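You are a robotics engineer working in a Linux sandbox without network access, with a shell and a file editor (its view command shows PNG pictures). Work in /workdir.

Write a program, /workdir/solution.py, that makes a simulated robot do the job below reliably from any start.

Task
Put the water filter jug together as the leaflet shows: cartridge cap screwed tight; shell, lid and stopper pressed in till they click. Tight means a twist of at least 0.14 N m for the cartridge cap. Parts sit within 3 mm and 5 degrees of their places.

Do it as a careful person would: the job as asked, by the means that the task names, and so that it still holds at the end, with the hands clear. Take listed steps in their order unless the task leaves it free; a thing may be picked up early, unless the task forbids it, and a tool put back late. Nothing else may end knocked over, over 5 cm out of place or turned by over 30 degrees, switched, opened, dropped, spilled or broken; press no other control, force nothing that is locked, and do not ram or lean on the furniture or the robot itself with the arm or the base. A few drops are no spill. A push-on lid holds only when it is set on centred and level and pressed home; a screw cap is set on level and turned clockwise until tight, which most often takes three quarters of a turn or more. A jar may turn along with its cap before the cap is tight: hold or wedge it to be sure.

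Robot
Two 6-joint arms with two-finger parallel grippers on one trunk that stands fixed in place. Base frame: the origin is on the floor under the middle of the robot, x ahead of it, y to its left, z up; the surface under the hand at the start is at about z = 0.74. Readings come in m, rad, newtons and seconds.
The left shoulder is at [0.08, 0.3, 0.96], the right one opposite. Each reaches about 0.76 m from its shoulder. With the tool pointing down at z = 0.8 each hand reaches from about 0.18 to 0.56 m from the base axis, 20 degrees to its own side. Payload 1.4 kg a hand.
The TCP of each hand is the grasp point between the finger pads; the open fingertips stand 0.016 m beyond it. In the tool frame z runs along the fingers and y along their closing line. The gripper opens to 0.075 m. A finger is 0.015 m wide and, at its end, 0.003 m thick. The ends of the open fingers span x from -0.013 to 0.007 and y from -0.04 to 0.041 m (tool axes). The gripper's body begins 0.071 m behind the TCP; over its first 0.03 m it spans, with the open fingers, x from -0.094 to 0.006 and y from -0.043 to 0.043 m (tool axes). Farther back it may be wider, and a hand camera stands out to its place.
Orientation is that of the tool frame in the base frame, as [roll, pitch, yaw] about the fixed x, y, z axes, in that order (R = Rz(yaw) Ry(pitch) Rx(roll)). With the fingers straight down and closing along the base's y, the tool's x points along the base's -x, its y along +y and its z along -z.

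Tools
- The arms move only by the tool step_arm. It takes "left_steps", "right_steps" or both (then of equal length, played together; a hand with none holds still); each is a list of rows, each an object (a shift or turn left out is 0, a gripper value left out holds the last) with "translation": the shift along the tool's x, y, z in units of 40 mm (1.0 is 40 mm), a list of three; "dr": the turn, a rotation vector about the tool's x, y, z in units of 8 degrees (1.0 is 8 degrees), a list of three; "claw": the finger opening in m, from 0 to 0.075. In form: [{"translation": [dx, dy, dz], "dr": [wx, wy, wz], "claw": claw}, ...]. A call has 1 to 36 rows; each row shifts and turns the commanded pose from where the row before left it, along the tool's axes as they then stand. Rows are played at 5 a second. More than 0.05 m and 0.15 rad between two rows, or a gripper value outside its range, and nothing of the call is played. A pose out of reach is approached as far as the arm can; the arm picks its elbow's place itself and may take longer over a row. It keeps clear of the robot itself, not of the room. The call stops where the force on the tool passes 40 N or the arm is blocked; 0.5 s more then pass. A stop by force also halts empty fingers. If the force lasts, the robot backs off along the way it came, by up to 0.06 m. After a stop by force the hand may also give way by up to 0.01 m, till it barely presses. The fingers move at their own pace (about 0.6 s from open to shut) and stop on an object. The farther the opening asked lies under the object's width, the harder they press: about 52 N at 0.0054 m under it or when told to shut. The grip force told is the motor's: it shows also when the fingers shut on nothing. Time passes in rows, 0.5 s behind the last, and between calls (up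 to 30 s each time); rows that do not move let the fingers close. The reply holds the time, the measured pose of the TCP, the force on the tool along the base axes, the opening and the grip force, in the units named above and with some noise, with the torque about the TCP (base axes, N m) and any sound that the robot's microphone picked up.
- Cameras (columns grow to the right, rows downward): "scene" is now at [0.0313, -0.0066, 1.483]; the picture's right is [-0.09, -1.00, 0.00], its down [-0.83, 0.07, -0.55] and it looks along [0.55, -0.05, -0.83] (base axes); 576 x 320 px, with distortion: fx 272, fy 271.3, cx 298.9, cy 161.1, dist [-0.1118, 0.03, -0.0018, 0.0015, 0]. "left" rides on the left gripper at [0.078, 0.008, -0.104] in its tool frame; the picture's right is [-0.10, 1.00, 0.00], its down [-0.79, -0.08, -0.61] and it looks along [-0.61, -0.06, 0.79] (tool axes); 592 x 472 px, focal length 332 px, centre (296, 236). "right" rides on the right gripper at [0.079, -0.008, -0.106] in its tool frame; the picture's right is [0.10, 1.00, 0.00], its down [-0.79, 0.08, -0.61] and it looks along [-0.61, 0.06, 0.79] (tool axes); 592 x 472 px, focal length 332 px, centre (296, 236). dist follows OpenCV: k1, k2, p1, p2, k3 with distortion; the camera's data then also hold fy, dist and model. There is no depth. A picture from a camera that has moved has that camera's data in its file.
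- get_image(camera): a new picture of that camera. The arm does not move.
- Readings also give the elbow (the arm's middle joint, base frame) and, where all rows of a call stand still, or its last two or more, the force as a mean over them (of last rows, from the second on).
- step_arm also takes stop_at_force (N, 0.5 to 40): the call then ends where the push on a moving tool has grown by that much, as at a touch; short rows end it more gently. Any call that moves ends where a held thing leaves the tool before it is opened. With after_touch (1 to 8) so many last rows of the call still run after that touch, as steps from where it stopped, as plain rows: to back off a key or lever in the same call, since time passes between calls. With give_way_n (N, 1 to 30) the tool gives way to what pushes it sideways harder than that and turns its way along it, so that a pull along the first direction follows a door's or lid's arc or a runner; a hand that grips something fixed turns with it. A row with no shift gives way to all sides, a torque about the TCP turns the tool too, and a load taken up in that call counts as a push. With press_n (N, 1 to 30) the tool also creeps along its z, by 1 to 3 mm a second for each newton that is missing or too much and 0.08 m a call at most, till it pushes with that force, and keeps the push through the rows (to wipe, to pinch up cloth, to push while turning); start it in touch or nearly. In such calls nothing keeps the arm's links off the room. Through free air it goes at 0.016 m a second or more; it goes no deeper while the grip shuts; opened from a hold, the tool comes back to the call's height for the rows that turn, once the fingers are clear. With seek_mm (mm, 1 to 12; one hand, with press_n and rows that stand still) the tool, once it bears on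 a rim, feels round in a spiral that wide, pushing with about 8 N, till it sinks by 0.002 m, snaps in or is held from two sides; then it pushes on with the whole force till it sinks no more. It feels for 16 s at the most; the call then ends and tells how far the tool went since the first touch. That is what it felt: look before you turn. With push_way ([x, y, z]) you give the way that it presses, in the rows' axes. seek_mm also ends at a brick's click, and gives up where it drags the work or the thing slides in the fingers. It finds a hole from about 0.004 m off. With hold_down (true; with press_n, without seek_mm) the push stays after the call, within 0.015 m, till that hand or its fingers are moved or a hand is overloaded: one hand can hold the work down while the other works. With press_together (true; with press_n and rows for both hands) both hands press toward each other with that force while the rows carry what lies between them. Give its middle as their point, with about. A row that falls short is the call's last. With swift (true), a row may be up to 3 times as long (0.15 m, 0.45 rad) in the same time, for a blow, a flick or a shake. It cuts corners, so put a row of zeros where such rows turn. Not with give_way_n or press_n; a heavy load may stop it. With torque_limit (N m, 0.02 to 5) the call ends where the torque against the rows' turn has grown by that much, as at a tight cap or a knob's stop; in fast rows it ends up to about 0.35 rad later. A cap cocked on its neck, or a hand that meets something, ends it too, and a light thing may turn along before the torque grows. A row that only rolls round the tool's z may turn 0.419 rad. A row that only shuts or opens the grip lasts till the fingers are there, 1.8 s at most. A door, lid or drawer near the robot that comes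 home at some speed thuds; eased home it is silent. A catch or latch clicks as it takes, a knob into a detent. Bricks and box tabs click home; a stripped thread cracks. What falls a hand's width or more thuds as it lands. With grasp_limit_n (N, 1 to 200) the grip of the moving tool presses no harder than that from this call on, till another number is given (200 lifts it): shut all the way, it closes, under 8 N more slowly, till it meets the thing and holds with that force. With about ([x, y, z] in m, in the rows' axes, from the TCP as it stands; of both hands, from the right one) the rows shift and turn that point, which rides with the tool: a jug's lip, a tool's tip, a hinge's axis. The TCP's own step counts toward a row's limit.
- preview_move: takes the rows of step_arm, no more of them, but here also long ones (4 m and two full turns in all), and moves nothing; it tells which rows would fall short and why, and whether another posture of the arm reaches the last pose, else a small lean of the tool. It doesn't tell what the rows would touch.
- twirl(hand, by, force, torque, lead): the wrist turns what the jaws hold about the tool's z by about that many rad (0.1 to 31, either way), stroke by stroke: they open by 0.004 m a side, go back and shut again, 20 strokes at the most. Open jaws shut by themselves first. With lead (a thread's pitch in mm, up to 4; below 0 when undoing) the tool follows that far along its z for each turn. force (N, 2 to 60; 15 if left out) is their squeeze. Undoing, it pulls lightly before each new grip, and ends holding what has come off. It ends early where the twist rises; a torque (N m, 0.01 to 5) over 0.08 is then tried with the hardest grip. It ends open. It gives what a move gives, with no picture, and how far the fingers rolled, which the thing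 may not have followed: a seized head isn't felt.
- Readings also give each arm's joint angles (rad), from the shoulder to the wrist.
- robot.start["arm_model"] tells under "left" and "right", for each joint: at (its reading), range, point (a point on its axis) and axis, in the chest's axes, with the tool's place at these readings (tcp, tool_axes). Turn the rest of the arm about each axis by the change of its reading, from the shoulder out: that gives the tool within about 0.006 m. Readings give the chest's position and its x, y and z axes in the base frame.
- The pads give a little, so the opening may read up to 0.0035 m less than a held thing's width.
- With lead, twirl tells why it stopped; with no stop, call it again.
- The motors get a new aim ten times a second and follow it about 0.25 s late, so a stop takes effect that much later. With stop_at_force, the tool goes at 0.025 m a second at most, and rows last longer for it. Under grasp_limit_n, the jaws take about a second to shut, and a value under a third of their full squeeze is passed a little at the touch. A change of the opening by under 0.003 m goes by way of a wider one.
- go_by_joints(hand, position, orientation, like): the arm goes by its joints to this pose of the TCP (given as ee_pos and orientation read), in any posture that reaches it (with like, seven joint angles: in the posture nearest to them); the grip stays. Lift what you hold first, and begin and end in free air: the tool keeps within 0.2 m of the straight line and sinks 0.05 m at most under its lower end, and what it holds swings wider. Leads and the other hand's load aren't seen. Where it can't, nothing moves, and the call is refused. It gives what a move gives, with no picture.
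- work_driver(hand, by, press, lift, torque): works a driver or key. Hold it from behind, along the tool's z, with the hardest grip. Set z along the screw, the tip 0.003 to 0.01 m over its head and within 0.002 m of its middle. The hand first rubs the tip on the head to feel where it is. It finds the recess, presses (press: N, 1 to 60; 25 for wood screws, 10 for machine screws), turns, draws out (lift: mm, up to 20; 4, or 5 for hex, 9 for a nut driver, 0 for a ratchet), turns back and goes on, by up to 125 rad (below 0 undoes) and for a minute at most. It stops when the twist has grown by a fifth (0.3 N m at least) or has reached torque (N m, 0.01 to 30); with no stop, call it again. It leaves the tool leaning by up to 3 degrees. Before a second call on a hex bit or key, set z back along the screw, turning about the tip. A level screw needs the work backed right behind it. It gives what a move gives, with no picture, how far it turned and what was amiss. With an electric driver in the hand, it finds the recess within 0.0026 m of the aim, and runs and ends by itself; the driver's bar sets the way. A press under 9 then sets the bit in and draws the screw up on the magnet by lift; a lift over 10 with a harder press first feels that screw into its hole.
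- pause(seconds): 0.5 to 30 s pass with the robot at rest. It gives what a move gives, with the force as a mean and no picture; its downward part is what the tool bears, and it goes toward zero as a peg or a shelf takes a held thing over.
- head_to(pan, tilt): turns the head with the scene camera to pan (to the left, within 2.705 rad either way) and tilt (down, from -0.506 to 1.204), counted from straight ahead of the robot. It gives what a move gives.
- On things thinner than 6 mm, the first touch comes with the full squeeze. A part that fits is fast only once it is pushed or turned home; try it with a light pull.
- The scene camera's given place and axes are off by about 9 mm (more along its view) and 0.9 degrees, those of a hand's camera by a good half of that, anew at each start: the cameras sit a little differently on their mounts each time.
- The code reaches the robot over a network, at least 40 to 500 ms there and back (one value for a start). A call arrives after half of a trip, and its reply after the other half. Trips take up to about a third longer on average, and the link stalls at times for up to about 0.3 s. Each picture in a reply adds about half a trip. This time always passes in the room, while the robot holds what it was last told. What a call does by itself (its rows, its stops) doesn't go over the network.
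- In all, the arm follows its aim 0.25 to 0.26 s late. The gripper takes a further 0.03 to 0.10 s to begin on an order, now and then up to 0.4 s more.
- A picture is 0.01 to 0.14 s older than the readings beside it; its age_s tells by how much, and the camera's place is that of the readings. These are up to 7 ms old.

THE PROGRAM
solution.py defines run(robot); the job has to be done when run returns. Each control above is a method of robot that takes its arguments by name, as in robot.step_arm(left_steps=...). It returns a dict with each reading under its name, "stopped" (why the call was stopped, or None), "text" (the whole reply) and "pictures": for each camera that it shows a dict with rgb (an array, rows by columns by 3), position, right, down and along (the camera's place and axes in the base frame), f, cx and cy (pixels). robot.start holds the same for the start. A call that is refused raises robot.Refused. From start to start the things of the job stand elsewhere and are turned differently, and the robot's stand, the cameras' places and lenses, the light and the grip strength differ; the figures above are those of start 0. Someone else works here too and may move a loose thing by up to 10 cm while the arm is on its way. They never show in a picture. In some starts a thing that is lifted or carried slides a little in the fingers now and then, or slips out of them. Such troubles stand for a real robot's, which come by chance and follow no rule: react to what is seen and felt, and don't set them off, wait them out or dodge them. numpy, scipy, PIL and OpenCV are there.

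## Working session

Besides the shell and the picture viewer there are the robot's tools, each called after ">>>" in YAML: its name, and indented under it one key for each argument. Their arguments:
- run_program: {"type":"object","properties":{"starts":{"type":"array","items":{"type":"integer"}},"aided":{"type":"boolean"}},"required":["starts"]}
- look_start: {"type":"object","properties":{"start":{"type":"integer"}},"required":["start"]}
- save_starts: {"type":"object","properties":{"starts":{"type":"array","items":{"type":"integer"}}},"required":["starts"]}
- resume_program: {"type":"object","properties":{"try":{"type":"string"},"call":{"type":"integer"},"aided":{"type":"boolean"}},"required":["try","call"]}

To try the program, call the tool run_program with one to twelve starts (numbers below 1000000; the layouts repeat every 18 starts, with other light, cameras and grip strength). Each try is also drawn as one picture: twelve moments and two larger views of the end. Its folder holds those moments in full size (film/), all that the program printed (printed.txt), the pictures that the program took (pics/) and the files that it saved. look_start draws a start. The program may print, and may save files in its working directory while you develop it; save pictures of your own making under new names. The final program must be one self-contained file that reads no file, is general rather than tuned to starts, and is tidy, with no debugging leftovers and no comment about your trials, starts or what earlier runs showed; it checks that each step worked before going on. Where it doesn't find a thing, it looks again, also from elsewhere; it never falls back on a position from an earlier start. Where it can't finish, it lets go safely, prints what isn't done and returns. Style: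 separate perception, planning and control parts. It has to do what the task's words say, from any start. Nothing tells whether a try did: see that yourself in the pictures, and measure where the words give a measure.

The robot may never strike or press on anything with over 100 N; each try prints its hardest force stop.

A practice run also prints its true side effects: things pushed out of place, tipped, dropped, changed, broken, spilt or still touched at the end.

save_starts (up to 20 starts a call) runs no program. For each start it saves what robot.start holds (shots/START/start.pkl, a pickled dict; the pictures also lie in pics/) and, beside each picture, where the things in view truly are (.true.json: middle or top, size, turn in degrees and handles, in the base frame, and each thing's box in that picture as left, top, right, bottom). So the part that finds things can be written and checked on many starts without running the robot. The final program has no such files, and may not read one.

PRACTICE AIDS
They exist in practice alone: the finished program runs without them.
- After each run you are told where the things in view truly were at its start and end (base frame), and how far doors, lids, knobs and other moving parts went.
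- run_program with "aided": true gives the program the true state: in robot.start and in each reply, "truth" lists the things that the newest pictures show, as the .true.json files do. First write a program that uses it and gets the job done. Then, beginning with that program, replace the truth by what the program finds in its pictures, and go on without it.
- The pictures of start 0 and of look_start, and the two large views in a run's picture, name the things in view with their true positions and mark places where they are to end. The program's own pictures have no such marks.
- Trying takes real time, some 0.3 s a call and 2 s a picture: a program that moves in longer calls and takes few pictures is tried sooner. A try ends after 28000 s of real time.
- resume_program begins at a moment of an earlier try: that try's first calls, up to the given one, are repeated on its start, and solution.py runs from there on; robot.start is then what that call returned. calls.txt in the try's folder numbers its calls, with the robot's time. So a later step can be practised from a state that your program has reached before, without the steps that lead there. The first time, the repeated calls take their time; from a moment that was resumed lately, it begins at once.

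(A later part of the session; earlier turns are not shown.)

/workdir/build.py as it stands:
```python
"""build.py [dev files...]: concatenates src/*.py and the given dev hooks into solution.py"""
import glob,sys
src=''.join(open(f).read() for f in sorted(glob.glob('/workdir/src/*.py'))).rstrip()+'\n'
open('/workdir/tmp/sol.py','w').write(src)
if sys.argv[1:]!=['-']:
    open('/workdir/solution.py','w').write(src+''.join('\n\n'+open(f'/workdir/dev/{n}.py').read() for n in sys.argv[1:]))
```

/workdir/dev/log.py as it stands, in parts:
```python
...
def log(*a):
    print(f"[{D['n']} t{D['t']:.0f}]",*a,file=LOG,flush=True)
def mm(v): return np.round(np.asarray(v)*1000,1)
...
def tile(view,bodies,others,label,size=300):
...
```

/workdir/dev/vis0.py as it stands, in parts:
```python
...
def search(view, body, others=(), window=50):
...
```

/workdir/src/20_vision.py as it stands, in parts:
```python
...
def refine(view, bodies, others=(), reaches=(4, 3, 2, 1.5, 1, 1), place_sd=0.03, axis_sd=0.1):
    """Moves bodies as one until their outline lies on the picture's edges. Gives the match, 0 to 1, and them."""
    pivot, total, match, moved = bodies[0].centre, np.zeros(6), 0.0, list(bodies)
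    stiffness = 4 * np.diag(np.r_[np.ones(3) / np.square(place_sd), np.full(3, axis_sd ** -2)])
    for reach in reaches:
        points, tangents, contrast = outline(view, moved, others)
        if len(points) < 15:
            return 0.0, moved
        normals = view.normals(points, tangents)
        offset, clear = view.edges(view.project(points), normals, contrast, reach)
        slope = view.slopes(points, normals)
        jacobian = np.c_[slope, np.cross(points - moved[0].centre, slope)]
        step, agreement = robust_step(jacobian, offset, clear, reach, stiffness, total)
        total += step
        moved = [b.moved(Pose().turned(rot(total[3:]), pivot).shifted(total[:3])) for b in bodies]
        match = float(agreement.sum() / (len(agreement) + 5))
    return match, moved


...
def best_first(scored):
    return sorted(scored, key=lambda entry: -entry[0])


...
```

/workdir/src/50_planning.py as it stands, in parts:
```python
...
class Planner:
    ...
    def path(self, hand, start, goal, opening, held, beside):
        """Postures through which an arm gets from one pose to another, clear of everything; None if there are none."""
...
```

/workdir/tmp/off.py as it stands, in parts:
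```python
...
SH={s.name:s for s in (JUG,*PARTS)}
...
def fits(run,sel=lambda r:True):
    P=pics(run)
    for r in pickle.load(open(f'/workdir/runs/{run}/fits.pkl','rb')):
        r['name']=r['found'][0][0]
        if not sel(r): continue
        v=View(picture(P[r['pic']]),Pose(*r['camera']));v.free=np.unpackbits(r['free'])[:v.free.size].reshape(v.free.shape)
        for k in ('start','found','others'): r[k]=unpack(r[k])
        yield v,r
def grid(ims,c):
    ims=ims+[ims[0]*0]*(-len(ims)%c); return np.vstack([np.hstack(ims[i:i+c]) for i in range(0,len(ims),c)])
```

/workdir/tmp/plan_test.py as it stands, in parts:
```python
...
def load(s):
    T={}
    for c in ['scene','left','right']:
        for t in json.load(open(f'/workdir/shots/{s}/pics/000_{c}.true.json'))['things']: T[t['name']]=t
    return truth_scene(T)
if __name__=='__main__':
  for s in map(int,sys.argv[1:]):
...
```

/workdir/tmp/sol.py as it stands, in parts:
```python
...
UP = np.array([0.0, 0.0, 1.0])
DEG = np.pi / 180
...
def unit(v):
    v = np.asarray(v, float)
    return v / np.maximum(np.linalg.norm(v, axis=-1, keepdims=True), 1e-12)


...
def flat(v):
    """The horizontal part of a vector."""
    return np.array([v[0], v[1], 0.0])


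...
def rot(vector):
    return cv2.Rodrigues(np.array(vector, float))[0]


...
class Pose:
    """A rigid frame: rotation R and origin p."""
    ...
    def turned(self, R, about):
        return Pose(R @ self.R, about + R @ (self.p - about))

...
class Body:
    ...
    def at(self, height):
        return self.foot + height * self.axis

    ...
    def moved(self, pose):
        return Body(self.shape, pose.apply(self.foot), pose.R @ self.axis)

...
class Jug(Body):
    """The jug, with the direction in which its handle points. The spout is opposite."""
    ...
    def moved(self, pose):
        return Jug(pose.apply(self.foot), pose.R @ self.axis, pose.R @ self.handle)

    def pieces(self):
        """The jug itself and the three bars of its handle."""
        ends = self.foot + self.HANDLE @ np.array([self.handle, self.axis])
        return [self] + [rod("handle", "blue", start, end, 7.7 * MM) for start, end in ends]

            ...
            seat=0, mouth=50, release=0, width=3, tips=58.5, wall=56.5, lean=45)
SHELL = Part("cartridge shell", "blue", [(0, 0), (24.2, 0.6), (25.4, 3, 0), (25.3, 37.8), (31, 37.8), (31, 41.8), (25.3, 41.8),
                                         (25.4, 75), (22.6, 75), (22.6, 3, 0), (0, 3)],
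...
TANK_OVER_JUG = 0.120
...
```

```bash
cd /workdir && n=$(grep -n "insert" runs/009_start0/log.txt | sed -n 5p | sed -E 's/.*\[([0-9]+) .*/\1/'); echo $n; W=175 ./lg 009_start0 $n 2000 "TRUTH|lower|rub|screw|TEXT|STOP|press|insert|FIX.*held" | sed -E 's/FIX [^h]*held/held/' | head -90
```

```text
228
[228 t379] insert left
[230 t385] held foot [-3 -3.9 94.8] tilt 2.6 | in hand [6.3 0.1 27.7] lean 20.0 side -0.1
[230 t385] TRUTH jug [442 90.5] -90.0 | tank [0 -0.5 0 ] y154 t0 | cap [0 -6.5 92 ] y121 t3
[234 t391] held foot [-1.1 1.1 47.5] tilt 0.8 | in hand [6.7 -0 26.9] lean 20.0 side -0.0
[234 t391] TRUTH jug [442 90.5] -90.0 | tank [0 -0.5 0 ] y154 t0 | cap [2 -0.5 44 ] y122 t1
[237 t395] lower True miss [1.1 -1.1 -3.5] -> [0.2 0.1 -0.6]
[240 t399] lower False miss [0.2 0.1 -9.6] -> [-0.6 0.4 -8.9]
[241 t399] held foot [0.8 -0.1 44.5] tilt 0.2 | in hand [6.7 0 26.9] lean 20.1 side 0.0
[241 t399] TRUTH jug [442 90.5] -90.0 | tank [0 -0.5 0 ] y154 t0 | cap [4 -1.5 41 ] y122 t0
[243 t401] held foot [-0.3 0.6 48.7] tilt 0.2 | in hand [6.8 -0 26.8] lean 20.1 side -0.0
[243 t401] TRUTH jug [442 90.5] -90.0 | tank [0 -0.5 0 ] y154 t0 | cap [3 -1.5 45 ] y122 t1
[247 t407] lower True miss [0.3 -0.6 -4.7] -> [-0.4 0 -0.5]
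[251 t412] lower False miss [-0.2 0.3 -9.5] -> [-0.9 -0.2 -9.2]
[252 t412] held foot [0.7 0.3 45 ] tilt 0.5 | in hand [6.9 0 26.7] lean 20.3 side 0.0
[252 t412] TRUTH jug [442 90.5] -90.0 | tank [0 -0.5 0 ] y154 t0 | cap [4 -1.5 41 ] y122 t0
[252 t412] rub 
[257 t426] held foot [0.3 0.6 50.7] tilt 0.0 | in hand [7 0 26.7] lean 20.3 side -0.0
[257 t426] TRUTH jug [442 90.5] -90.0 | tank [0 -1.5 0 ] y154 t0 | cap [4 -1.5 47 ] y122 t1
[261 t431] lower True miss [-0.3 -0.6 -6.7] -> [-0.6 0.2 -0.4]
[269 t441] lower False miss [-0.4 0.6 -10 ] -> [-0.6 0.2 -9.7]
[270 t441] held foot [0.9 -0.2 44.9] tilt 1.5 | in hand [6.9 0.1 26.8] lean 20.5 side 0.0
[270 t441] TRUTH jug [442 90.5] -90.0 | tank [0 -1.5 0 ] y154 t0 | cap [4 -1.5 42 ] y122 t1
[270 t441] rub 
[275 t455] held foot [-0.6 0.4 48.1] tilt 0.4 | in hand [7 0 26.7] lean 20.6 side -0.0
[275 t455] TRUTH jug [442 90.5] -90.0 | tank [0 -1.5 0 ] y154 t0 | cap [3 -1.5 45 ] y122 t1
[278 t460] lower True miss [0.6 -0.4 -4.1] -> [-0.1 0.3 -0 ]
[281 t463] lower False miss [-0.1 0.3 -9 ] -> [-0.8 -0.8 -8.9]
[282 t463] held foot [0.6 0.8 44.7] tilt 0.2 | in hand [7.1 0 26.6] lean 20.8 side -0.1
[282 t463] TRUTH jug [442 89.5] -90.0 | tank [0 -0.5 0 ] y154 t0 | cap [4 -1.5 41 ] y122 t0
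[282 t463] rub 
[287 t478] held foot [-0.5 0.3 49.5] tilt 0.3 | in hand [7 0 26.7] lean 20.8 side -0.1
[287 t478] TRUTH jug [442 89.5] -90.0 | tank [1 -0.5 0 ] y154 t0 | cap [4 -1.5 47 ] y122 t1
[290 t483] lower True miss [0.5 -0.3 -5.5] -> [1.2 -0.2 -0.2]
[295 t488] lower False miss [-0.1 0.2 -9 ] -> [-0.4 0.4 -9 ]
[296 t488] held foot [0 -0.6 44.4] tilt 0.4 | in hand [7.1 0 26.6] lean 20.9 side -0.1
[296 t488] TRUTH jug [443 89.5] -90.0 | tank [0 -0.5 0 ] y154 t0 | cap [3 -1.5 41 ] y122 t0
[296 t488] rub 
[301 t503] held foot [0.9 1.6 49.3] tilt 0.1 | in hand [7.1 0 26.6] lean 21.0 side -0.1
[301 t503] TRUTH jug [443 89.5] -90.0 | tank [0 -0.5 0 ] y154 t0 | cap [4 0.5 46 ] y122 t1
[304 t507] lower True miss [-0.9 -1.6 -5.3] -> [0.7 0.3 -0.6]
[311 t515] lower False miss [-0.2 0.1 -9.5] -> [-0 1 -8.8]
[312 t515] held foot [-0.2 -1.3 44.2] tilt 0.1 | in hand [7.2 0 26.6] lean 21.1 side -0.0
[312 t515] TRUTH jug [443 89.5] -90.0 | tank [0 -0.5 0 ] y154 t0 | cap [3 -1.5 41 ] y122 t1
[312 t515] rub 
[315 t528] lower False miss [-3.7 4.9 -12.3] -> [-3.7 4.9 -12.3]
[315 t528] screw left 
[323 t542] TRUTH jug [443 89.5] -90.0 | tank [-1 0.5 0 ] y154 t0 | cap [-1 0.5 35 ] y92 t0
[335 t562] TRUTH jug [443 89.5] -90.0 | tank [0 0.5 0 ] y154 t0 | cap [0 0.5 35 ] y32 t0
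[346 t581] TRUTH jug [443.4 90.5] -91.0 | tank [-0.4 -0.5 0 ] y154 t0 | cap [-0.4 -0.5 34 ] y-27 t0
[359 t602] TRUTH jug [443.4 90.5] -91.0 | tank [-0.4 -0.5 0 ] y153 t0 | cap [-0.4 -0.5 34 ] y-87 t0
[376 t629] TRUTH jug [443.4 90.5] -91.0 | tank [0.6 -0.5 0 ] y153 t0 | cap [0.6 -0.5 33 ] y-146 t0
[390 t652] TRUTH jug [444.9 90.5] -92.0 | tank [-0.9 0.5 0 ] y152 t0 | cap [-0.9 0.5 33 ] y154 t0
[403 t674] TRUTH jug [444.9 90.5] -92.0 | tank [0.1 -0.5 0 ] y152 t0 | cap [0.1 -0.5 32 ] y94 t0
[414 t692] TRUTH jug [444.9 90.5] -92.0 | tank [0.1 0.5 0 ] y152 t0 | cap [0.1 0.5 32 ] y35 t0
[426 t712] TRUTH jug [444.9 90.5] -92.0 | tank [0.1 0.5 0 ] y152 t0 | cap [0.1 0.5 31 ] y-25 t0
[431 t720] TRUTH jug [444.9 90.5] -92.0 | tank [0.1 -0.5 0 ] y152 t0 | cap [0.1 -0.5 31 ] y-25 t0
[444 t741] insert left
[446 t748] held foot [-4.4 -0.3 94.3] tilt 1.8 | in hand [5.9 -0.3 32.2] lean 20.2 side 0.7
[446 t748] TRUTH jug [444.9 90.5] -92.0 | tank [0.1 -0.5 0 ] y152 t0 | lid [-4.9 -1.5 94 ] y-161 t2
[451 t755] held foot [-0.8 -1.3 79.9] tilt 0.5 | in hand [5.9 -0.3 32.2] lean 20.2 side 0.7
[451 t755] TRUTH jug [444.9 90.5] -92.0 | tank [0.1 -0.5 0 ] y152 t0 | lid [-0.9 -1.5 80 ] y-161 t1
[453 t758] lower True miss [0.7 1.3 -4.9] -> [1.2 0.5 0.6]
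[462 t768] lower True miss [-1.3 0.2 -11.6] -> [-0.1 -0.3 -0.2]
[469 t776] lower True miss [-0.1 -0.3 -2.2] -> [-0.6 0.1 -0.7]
[472 t780] TRUTH jug [444.9 90.5] -92.0 | tank [0.1 0.5 0 ] y152 t0 | lid [0.1 0.5 65 ] y-161 t0
[472 t780] press lid
[474 t782] TRUTH jug [444.9 90.5] -92.0 | tank [0.1 0.5 0 ] y152 t0 | lid [0.1 0.5 65 ] y-161 t0
[476 t786] TRUTH jug [444.9 90.5] -92.0 | tank [0.1 0.5 0 ] y152 t0 | lid [0.1 0.5 65 ] y-161 t0
[482 t793] lower False miss [0 0.5 -16 ] -> [-0.7 1.1 -8.3]
[484 t796] TEXT heard: snap
[487 t800] TRUTH jug [444.9 90.5] -92.0 | tank [2.1 0.5 0 ] y151 t0 | lid [3.1 0.5 65 ] y-162 t0
[499 t820] insert left
[501 t827] held foot [-7.4 -0.9 115.5] tilt 2.8 | in hand [8.4 0.1 30.7] lean 24.9 side -0.4
[501 t827] TRUTH jug [444.9 90.5] -92.0 | tank [2.1 0.5 0 ] y151 t0 | stopper [-4.9 -0.5 115.7] y140 t3
[504 t831] held foot [-1 -0.5 97.5] tilt 0.2 | in hand [8.3 0.1 30.7] lean 24.7 side -0.5
[504 t831] TRUTH jug [444.9 90.5] -92.0 | tank [2.1 0.5 0 ] y151 t0 | stopper [1.1 -0.5 97.7] y140 t1
[506 t834] lower True miss [1 0.5 -3 ] -> [0.4 -0.1 0.7]
[510 t839] lower True miss [0.4 -0.1 -8.3] -> [0.4 -0.1 0.8]
[512 t841] TEXT heard: snap
[516 t846] lower False miss [0.4 -0.1 -2.7] -> [-0.4 -0.3 -1.6]
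[519 t849] TRUTH jug [444.9 90.5] -92.0 | tank [2.1 0.5 0 ] y151 t0 | stopper [3.1 0.5 83.7] y140 t0
[519 t849] press stopper
[521 t852] TRUTH jug [444.9 90.5] -92.0 | tank [2.1 0.5 0 ] y151 t0 | stopper [3.1 0.5 83.7] y140 t0
[523 t854] TRUTH jug [444.9 90.5] -92.0 | tank [2.1 0.5 0 ] y151 t0 | stopper [3.1 0.5 83.7] y140 t0
[534 t868] lower False miss [7.9 -1 -25.5] -> [-0.4 0.4 -6.9]
[538 t873] TRUTH jug [444.9 90.5] -92.0 | tank [2.1 0.5 0 ] y151 t0 | stopper [3.1 0.5 83.7] y140 t0
```

View /workdir/runs/009_start0/film.png

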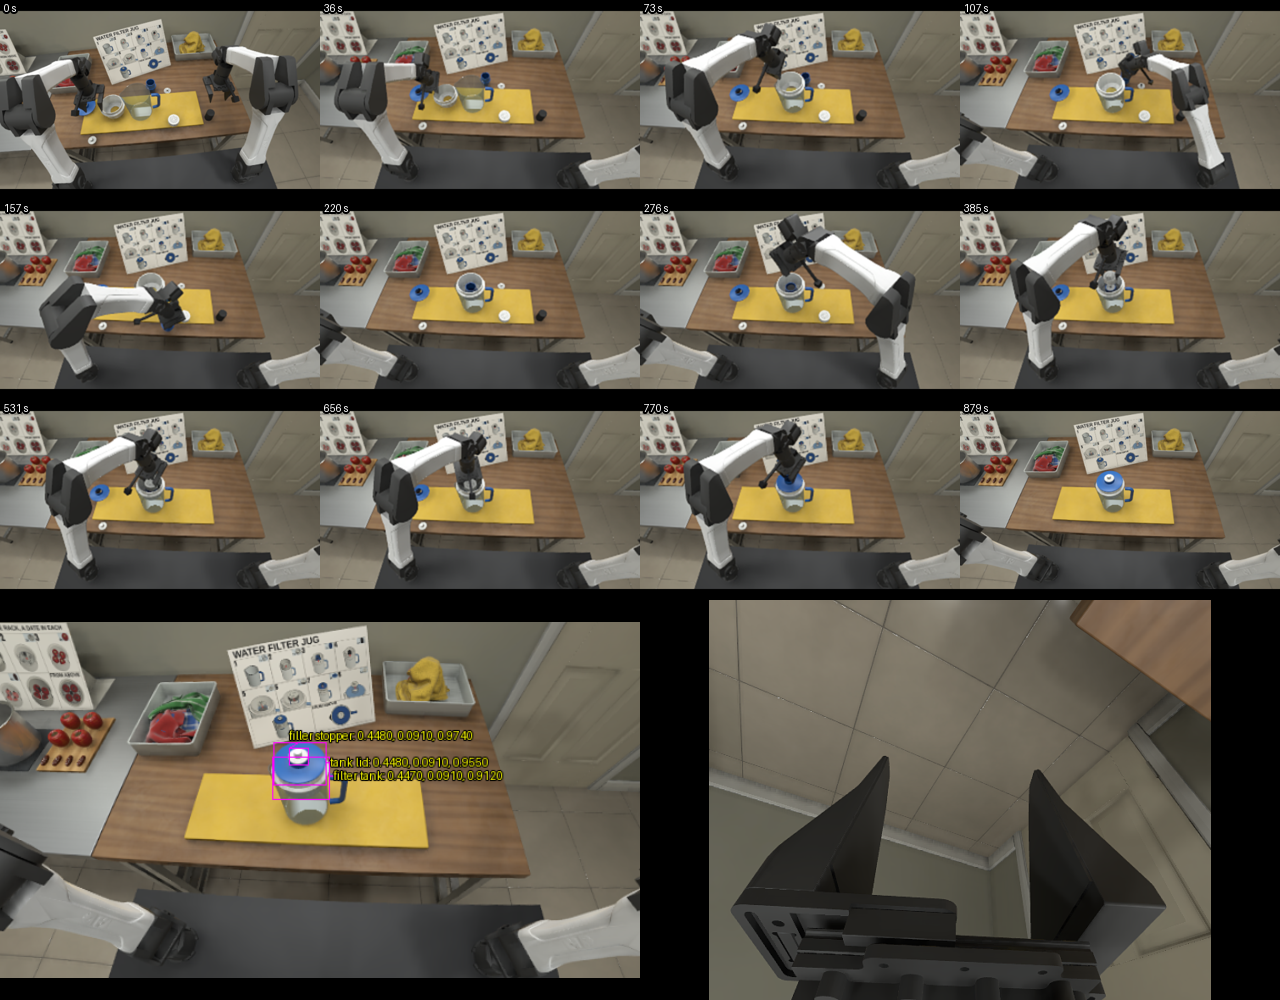

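```bash
cd /workdir && for s in 3 5 10 12; do echo == $s; grep -E "FIX.*held|TRUTH" runs/009_start$s/log.txt | grep -A1 "FIX" | grep -v "^--" | paste - - | sed -E 's/ +/ /g; s/\[ /[/g; s/FIX [^h]*held foot//; s/\| in hand.*TRUTH jug[^|]*//; s/cartridge //g; s/\. / /g; s/ y-?[0-9]+//g' | awk -F'|' '{print $1 "|" $2 "|" (NF>2?$NF:"")}' | awk '{k=$(NF-4) $(NF-5); c[k]++; if(c[k]<=2) print}' | head -11| cut -c1-130; done; grep -h -A1 CLEAR runs/009_start5/log.txt runs/009_start10/log.txt | sed -E 's/ +/ /g' | cut -c1-100
cat > tmp/t.py <<'E'
from off import *
ims=[]
for run in ('009_start0','009_start3','009_start10'):
    F=list(fits(run,lambda r:r['name']=='cartridge cap' and r['label']=='check_held'))
    for v,r in (F[0],F[-3]):
        ims.append(tile(v,r['found'],r['others'],f"{run[4:]} {r['pic']} {r['match']:.2f}",500))
cv2.imwrite('/workdir/tmp/a.png',grid(ims[::2]+ims[1::2],3))
E
cd tmp && OMP_NUM_THREADS=1 python t.py
```

```text
== 3
[29 t46]  [-107.3 -78.2 69 ] tilt 3.1 | |
[70 t98]  [2.1 -4.4 100.8] tilt 2.7 | tank [-1 -0.5 0 ] t0 | shell [0 -5.5 101.5] t2
[75 t105]  [-1 0.4 11 ] tilt 0.7 | tank [-1 -0.5 0 ] t0 | shell [-1 0.5 12.5] t1
[120 t152]  [-2.3 -6.1 94.5] tilt 0.6 | tank [-1 -0.5 0 ] t0 | carbon block [-3 -6.5 94 ] t2
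[123 t156]  [-1.3 -0.9 48.6] tilt 0.5 | tank [-1 -0.5 0 ] t0 | carbon block [-1 -0.5 48 ] t1
[159 t198]  [-0.1 -4.4 98.7] tilt 1.5 | tank [0 0.5 0 ] t0 | screen [1 -3.5 99 ] t2
[164 t203]  [1.8 -2.1 49 ] tilt 0.2 | tank [0 0.5 0 ] t0 | screen [3 -0.5 48 ] t0
[173 t210]  [0.4 1.3 41.8] tilt 0.9 | tank [0 0.5 0 ] t0 | screen [2 2.5 41 ] t1
[179 t216]  [-0 1.1 50.8] tilt 0.3 | tank [0 0.5 0 ] t0 | screen [1 2.5 50 ] t0
[190 t224]  [0.3 1.5 41.7] tilt 1.0 | tank [0 0.5 0 ] t0 | screen [2 3.5 41 ] t1
[213 t260]  [2.9 -3.5 95.9] tilt 1.3 | tank [3 -1.5 0 ] t0 | cap [7 -2.5 94 ] t1
== 5
[28 t38]  [-96.8 -86.3 62.2] tilt 6.2 | |
[110 t137]  [-0.7 -4.5 99.8] tilt 3.2 | tank [1 -3.5 0 ] t0 | shell [0 -11.5 101.5] t3
[115 t143]  [0.8 -1.3 14.4] tilt 0.9 | tank [1 -3.5 0 ] t0 | shell [2 -4.5 14.5] t1
[162 t201]  [4.1 1.7 80.5] tilt 4.7 | tank [0 -3.5 0 ] t0 | carbon block [6 -4.5 81 ] t7
[168 t208]  [-0.9 -1.7 49.8] tilt 0.2 | tank [0 -3.5 0 ] t0 | carbon block [0 -5.5 50 ] t2
[206 t253]  [-3 -8.8 99 ] tilt 2.8 | tank [1 -2.5 0 ] t0 | screen [-1 -11.5 99 ] t3
[209 t256]  [-0.6 0.9 52.3] tilt 0.6 | tank [1 -2.5 0 ] t0 | screen [2 -0.5 53 ] t1
[235 t288]  [-0.9 -8.9 105.2] tilt 3.1 | tank [0 -2.5 0 ] t0 | cap [0 -9.5 103 ] t3
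[238 t292]  [-1.2 -0.1 47.4] tilt 0.6 | tank [0 -2.5 0 ] t0 | cap [0 0.5 44 ] t1
[248 t300]  [-0.5 0.8 44.6] tilt 0.4 | tank [0 -2.5 0 ] t0 | cap [2 1.5 41 ] t0
[250 t302]  [-0.5 0.9 49.1] tilt 0.2 | tank [0 -2.5 0 ] t0 | cap [2 1.5 46 ] t0
== 10
[28 t46]  [-103.1 -84.8 62.4] tilt 4.1 | |
[76 t121]  [-7.6 -7.2 89.4] tilt 3.4 | tank [-3.4 -0.5 0 ] t0 | shell [-7.4 -7.5 89.5] t4
[80 t127]  [0.1 0.7 10.7] tilt 0.7 | tank [-3.4 -0.5 0 ] t0 | shell [-3.4 0.5 12.5] t1
[129 t194]  [-7.2 -1.3 101.6] tilt 2.5 | tank [-2.4 -0.5 0 ] t0 | carbon block [-9.4 -2.5 101 ] t0
[135 t201]  [-1 0.4 49.3] tilt 0.6 | tank [-2.4 -0.5 0 ] t0 | carbon block [-2.4 -0.5 49 ] t3
[170 t246]  [0.3 1.9 102.1] tilt 3.7 | tank [-2.4 -0.5 0 ] t0 | screen [-1.4 1.5 102 ] t4
[175 t253]  [-0.2 0.9 49.1] tilt 0.6 | tank [-2.4 -0.5 0 ] t0 | screen [-1.4 1.5 49 ] t1
[202 t292]  [-1.7 1 99.1] tilt 3.0 | tank [-1.4 -0.5 0 ] t0 | cap [-2.4 1.5 97 ] t3
[207 t298]  [-0.3 -0.7 46.9] tilt 0.7 | tank [-1.4 -0.5 0 ] t0 | cap [-0.4 1.5 44 ] t1
[218 t309]  [1 0.4 45.1] tilt 1.1 | tank [-1.4 -0.5 0 ] t0 | cap [0.6 2.5 42 ] t1
[221 t312]  [0.8 -0.3 49.5] tilt 0.0 | tank [-1.4 -0.5 0 ] t0 | cap [0.6 1.5 47 ] t0
== 12
[29 t51]  [-91.7 -88.1 67.9] tilt 2.3 | |
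[64 t103]  [0.2 -3.9 88.6] tilt 5.3 | tank [2 -1.5 0 ] t0 | shell [2 -2.5 88.5] t6
[70 t112]  [1.4 -0.1 11.4] tilt 1.8 | tank [2 -1.5 0 ] t0 | shell [3 -1.5 12.5] t1
[125 t178]  [-0.6 -6.6 85.8] tilt 5.9 | tank [3 -1.5 0 ] t0 | carbon block [2 -3.5 86 ] t8
[131 t185]  [-1.1 1.1 51.9] tilt 3.4 | tank [3 -1.5 0 ] t0 | carbon block [3 1.5 51 ] t2
[165 t225]  [0.9 0.7 91.3] tilt 5.1 | tank [3 -1.5 0 ] t0 | screen [5 1.5 92 ] t5
[169 t231]  [-1.4 0.6 46.5] tilt 0.4 | tank [3 -1.5 0 ] t0 | screen [3 0.5 46 ] t0
[197 t268]  [3.7 1.7 87.6] tilt 4.0 | tank [3 -1.5 0 ] t0 | cap [7 4.5 85 ] t5
[202 t274]  [0 1.7 49.8] tilt 0.7 | tank [3 -1.5 0 ] t0 | cap [5 2.5 47 ] t1
[212 t284]  [0 0.9 44.1] tilt 0.8 | tank [3 -1.5 0 ] t0 | cap [4 2.5 42 ] t1
[215 t287]  [-0.4 0.9 51.3] tilt 0.2 | tank [3 -1.5 0 ] t0 | cap [4 2.5 49 ] t0
[52 t60] CLEARANCE 0 [419.2 81.6 961.5]
[52 t60] TRUTH jug [392. 39.5] -90.0 | tank [ 3. -3.5 2. ] y-100 t2
[54 t63] CLEARANCE 3.141592653589793 [413.7 79.3 964.4]
[54 t63] TRUTH jug [392. 39.5] -90.0 | tank [ 1. -3.5 3. ] y-100 t3
[56 t64] CLEARANCE 1.5707963267948966 [414.8 85.8 962.7]
[56 t64] TRUTH jug [392. 39.5] -90.0 | tank [ 0. -0.5 3. ] y-100 t3
[58 t67] CLEARANCE -1.5707963267948966 [415. 75.7 962.4]
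[58 t67] TRUTH jug [392. 37.5] -90.0 | tank [ 2. -3.5 2. ] y-100 t2
--
[47 t68] CLEARANCE 0 [422.7 83.8 998.4]
[47 t68] TRUTH jug [394.4 37.5] -91.0 | tank [ 6.6 -6.5 45. ] y78 t5
[49 t71] CLEARANCE 3.141592653589793 [412.1 85.5 999. ]
[49 t71] TRUTH jug [392.4 39.5] -91.0 | tank [ 0.6 -5.5 45. ] y80 t5
[51 t74] CLEARANCE 1.5707963267948966 [413.3 96.6 990.9]
[51 t74] TRUTH jug [392.4 39.5] -91.0 | tank [-0.4 6.5 35. ] y79 t2
[53 t76] CLEARANCE -1.5707963267948966 [411.8 84. 988.8]
[53 t76] TRUTH jug [392.4 39.5] -91.0 | tank [-1.4 -4.5 32. ] y79 t1
```

View /workdir/tmp/a.png

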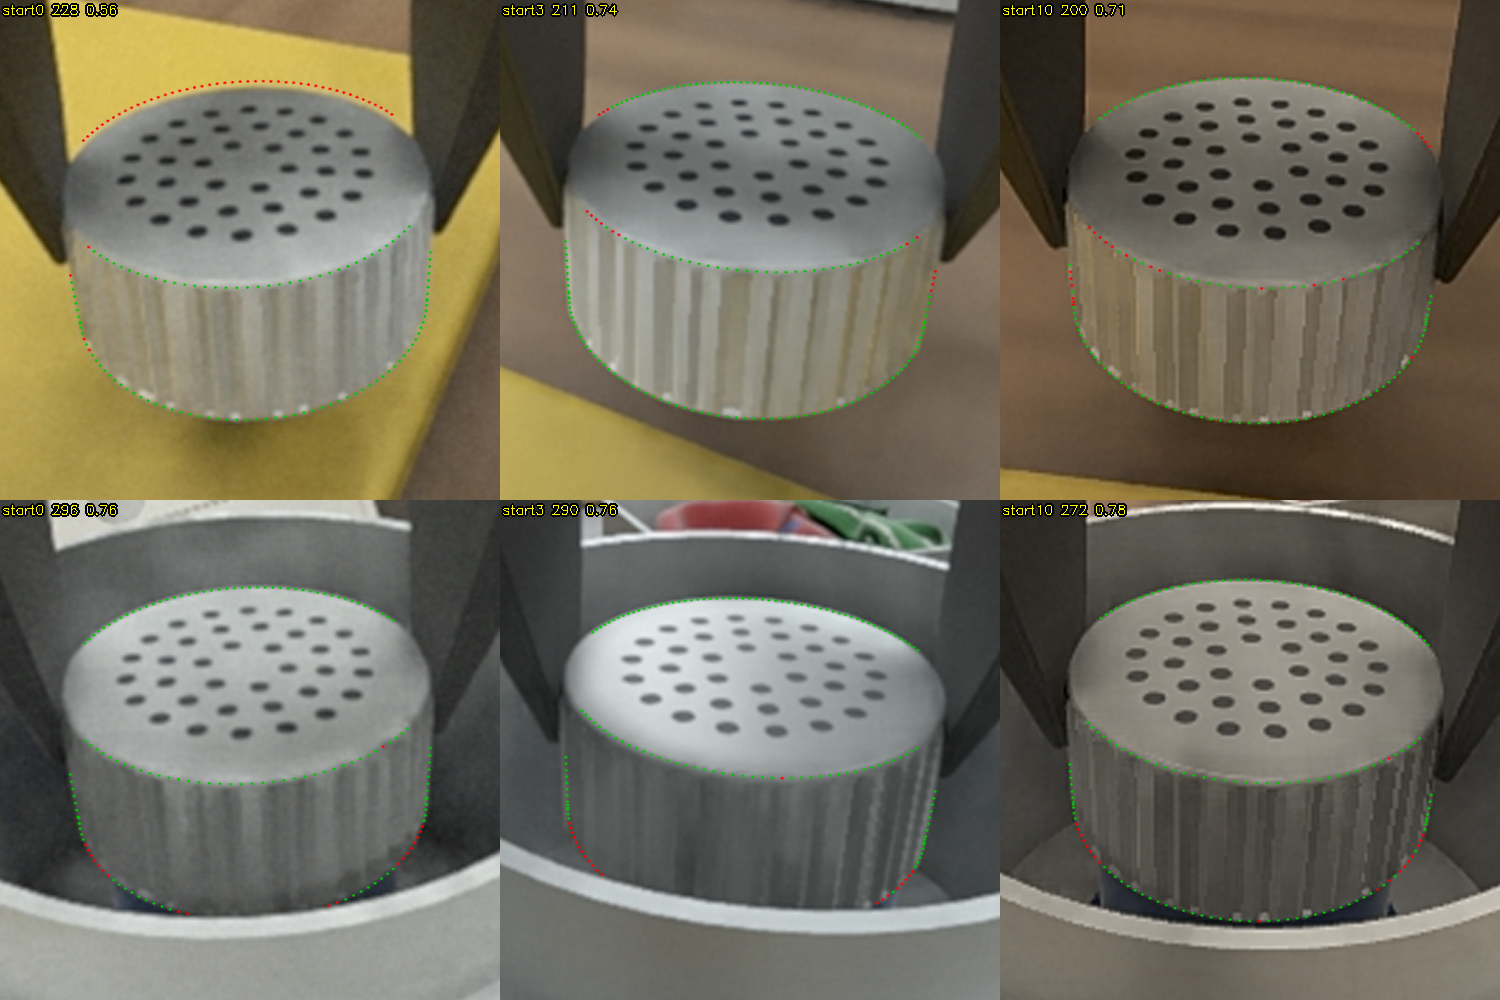

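```bash
cd /workdir && python - <<'E'
s=open('src/20_vision.py').read()
a='np.r_[np.ones(3) / np.square(place_sd), np.full(3, axis_sd ** -2)]'
assert a in s
open('src/20_vision.py','w').write(s.replace(a,'np.r_[np.ones(3) * place_sd, np.ones(3) * axis_sd] ** -2'))
E
python build.py - && cat > tmp/bias.py <<'E'
from off import *
import re,collections
def vec(s): return np.array(s.replace('[','').replace(']','').split(),float)
def truths(run):
    L=open(f'/workdir/runs/{run}/log.txt').read().split('\n');out={}
    for a,b in zip(L,L[1:]):
        if 'TRUTH' in b:
            n=int(b[1:].split()[0]);T={m[0].strip():vec(m[1]) for m in re.findall(r'\| ([a-z ]+) (\[[^\]]*\])',b)}
            m=re.search(r'TRUTH jug (\[[^\]]*\]) (\S+)',b);T['jug']=vec(m[1]);T['yaw']=float(m[2])
            h=re.search(r'held foot (\[[^\]]*\])',a);out[n]=(T,vec(h[1]) if h else None)
    return out
if __name__=='__main__':
  E=collections.defaultdict(list)
  for run in sys.argv[1:]:
    run=os.path.basename(run);TT=truths(run);R=collections.defaultdict(list)
    for r in pickle.load(open(f'/workdir/runs/{run}/fits.pkl','rb')):
        if r['label']=='check_held' and r['pic'] in TT:
            T,h=TT[r['pic']];n=r['found'][0][0]
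            if h is None or n not in T or 'tank' not in T or n=='tank' or h[2]>SH[n].mouth*1000+16: continue
            e=T[n]-T['tank']-h;s=unit(flat(r['found'][0][1]-r['camera'][1]));R[n].append([e@s,e@np.cross(UP,s),e[2]])
    for n in R: E[n].append(np.mean(R[n],0))
  for n in E: print(n,'far,side,up mean',np.mean(E[n],0),'sd',np.std(E[n],0),len(E[n]),' '.join(f'{e[0]:.1f}/{e[1]:.1f}/{e[2]:.1f}' for e in E[n]))
E
cat > tmp/t.py <<'E'
from bias import *
ims=[]
for run in ('009_start0','009_start3','009_start5','009_start10','009_start12'):
    TT=truths(run);out=[]
    for v,r in fits(run,lambda r:r['name']=='tank' and r['label']=='take_fix' and r['pic'] in TT and TT[r['pic']][1] is None):
        T=TT[r['pic']][0];t=r['found'][0]
        if abs(T['yaw']+90)>8 or 'tank' not in T or (len(r['others'])==3 and len(out)>3): continue
        jug=Jug(t.at(-TANK_OVER_JUG),t.axis,(0,-1,0))
        best=best_first(refine(v,jug.moved(Pose().turned(rot(t.axis*a*DEG),t.foot)).pieces(),[t]+r['others'],(6,4,3,2,1.5,1,1),(.005,.005,1e-5),(1e-4,1e-4,.1)) for a in (-6,-3,0,3,6))[0]
        j=best[1][0];e=mm(t.foot-j.at(TANK_OVER_JUG))-T['tank'];s=unit(flat(t.foot-v.camera.p))
        out.append(f"{best[0]:.2f} {e@s:.1f}/{e@np.cross(UP,s):.1f}")
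        if len(out) in (1,3) or (run=='009_start0' and len(out)>9 and len(ims)<4): ims.append(tile(v,best[1],[t]+r['others'],out[-1],380))
    print(run,' | '.join(out))
cv2.imwrite('/workdir/tmp/a.png',grid(ims,4))
E
cd tmp && export OMP_NUM_THREADS=1 && python bias.py ../runs/009* && python t.py; cd ..; ./lg 009_start10 20 50 | cut -c1-150; ./lg 009_start16 115 135 | head -12
```

```text
cartridge shell far,side,up mean [-0.1  0.   0.8] sd [0.7 0.2 0.7] 6 -0.9/0.0/0.2 -0.3/0.2/1.8 -0.3/0.3/1.1 -0.7/-0.2/-0.1 1.2/-0.2/1.5 0.3/0.1/0.1
carbon block far,side,up mean [ 1.  -0.2 -0.2] sd [0.7 0.8 0.5] 5 -0.0/-1.1/0.6 0.4/-1.0/-0.3 2.0/0.9/-0.9 1.6/-0.2/-0.6 0.8/0.4/0.2
screen far,side,up mean [ 1.8  0.  -0.3] sd [0.1 0.3 0.5] 5 2.0/0.4/-0.6 1.6/-0.2/-0.1 2.0/0.3/-0.5 1.7/-0.1/-0.8 1.9/-0.2/0.7
cartridge cap far,side,up mean [ 3.2 -0.  -3. ] sd [0.3 0.4 0.2] 5 3.4/0.2/-3.4 3.1/-0.0/-2.9 3.0/-0.3/-2.7 2.9/0.5/-2.8 3.7/-0.6/-3.1
lid far,side,up mean [-0.3  0.1  0.1] sd [0. 0. 0.] 1 -0.3/0.1/0.1
stopper far,side,up mean [ 0.3 -0.4  0.2] sd [0. 0. 0.] 1 0.3/-0.4/0.2
009_start0 0.00 -0.4/1.8 | 0.02 0.2/0.4 | 0.72 -0.4/-0.6 | 0.85 -0.5/-0.6 | 0.64 -0.3/-0.6 | 0.00 1.8/0.0 | 0.84 -0.5/0.6 | 0.64 0.5/0.0 | 0.00 0.1/-0.7 | 0.65 0.3/-0.1 | 0.62 -0.7/0.7 | 0.00 -1.8/-2.1 | 0.53 -2.4/-2.5 | 0.58 -1.5/-1.6 | 0.59 -2.7/-0.9
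009_start3 0.00 0.1/1.1 | 0.00 1.1/-0.2 | 0.00 1.1/-0.3 | 0.78 -0.2/-0.4 | 0.00 1.1/-0.2 | 0.00 -0.3/-0.4
009_start5 0.00 -3.5/1.1 | 0.00 1.2/3.4 | 0.00 -3.3/1.6 | 0.84 -3.3/1.6 | 0.00 -2.5/2.4 | 0.00 -2.5/1.0
009_start10 0.00 1.8/2.9 | 0.00 1.5/2.0 | 0.00 1.5/1.9 | 0.81 -0.4/-0.4 | 0.00 1.5/1.9 | 0.00 2.0/-1.3
009_start12 0.00 -2.5/0.0 | 0.00 -0.6/2.4 | 0.00 -0.7/2.4 | 0.65 -2.9/0.9 | 0.00 -1.4/3.0 | 0.00 -1.3/3.1
[20 t32] take 0.78 tank c[549.2 96.9 785.1] ax[7.4 -2.6] tilt7.9 moved [-1.4 -0.7 -0.8]
[26 t40] check_held 0.75 tank c[543.2 101.6 808.4] ax[8.2 -6.2] tilt10.4 moved [-2.7 3.2 -4.1]
[26 t40] insert left
[26 t40] hover left 
[26 t40] travel left 
[28 t46] check_held 0.71 tank c[297.6 -55.6 979.1] ax[0.2 -1.4] tilt1.5 moved [0.1 0.2 -0.4]
[28 t46] take_fix 0.68 jug c[406 28.9 850.8] ax[-3.3 0.7] tilt3.4 moved [12.8 -0 9.8]
[28 t46] FIX [396.1 31.1 882.5] [1.5 2.9] held foot [-103.1 -84.8 62.4] tilt 4.1 | in hand [37.6 -51.2 70.8] lean 30.4 side -3.9
[28 t46] TRUTH jug [392 39.5] -90.0 | 
[29 t50] enter left 
[43 t65] lower True miss [-0.1 0.1 -14.8] -> [-2.3 1.7 -0.4]
[45 t67] lower False miss [-2.3 1.7 -44.4] -> [-3.4 5.5 -40.6]
[47 t68] CLEARANCE 0 [422.7 83.8 998.4]
[47 t68] TRUTH jug [394.4 37.5] -91.0 | tank [6.6 -6.5 45 ] y78 t5
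[49 t71] CLEARANCE 3.141592653589793 [412.1 85.5 999 ]
[49 t71] TRUTH jug [392.4 39.5] -91.0 | tank [0.6 -5.5 45 ] y80 t5
[116 t144] take_fix 0.84 tank c[435 146.6 909.3] ax[2.6 0.2] tilt2.6 moved [0.6 -0.3 -0.1]
[116 t144] FIX [438.5 146.8 873.3] [-1 -2.4] 
[116 t144] TRUTH jug [440.1 142.5] -88.0 | tank [-3.1 0.5 0 ] y-108 t0 | shell [-3.1 0.5 -33.5] y146 t0
[116 t144] fetch carbon block
[116 t144] examine carbon block
[116 t144] look_at carbon block c[361.9 -52.9 787 ] ax[0 0.] tilt0.0 
[116 t144] travel right 0.0750
[116 t144] travel left 
[119 t153] examine 0.89 carbon block c[364.7 -57.6 785.2] ax[-0.5 0.8] tilt0.9 moved [2.8 -4.7 -1.8]
[119 t153] take left carbon block c[8 0 29.4] ax[-24.2 -0 ] tilt155.0 
[119 t153] travel left 0.0720
[119 t153] travel right 
```

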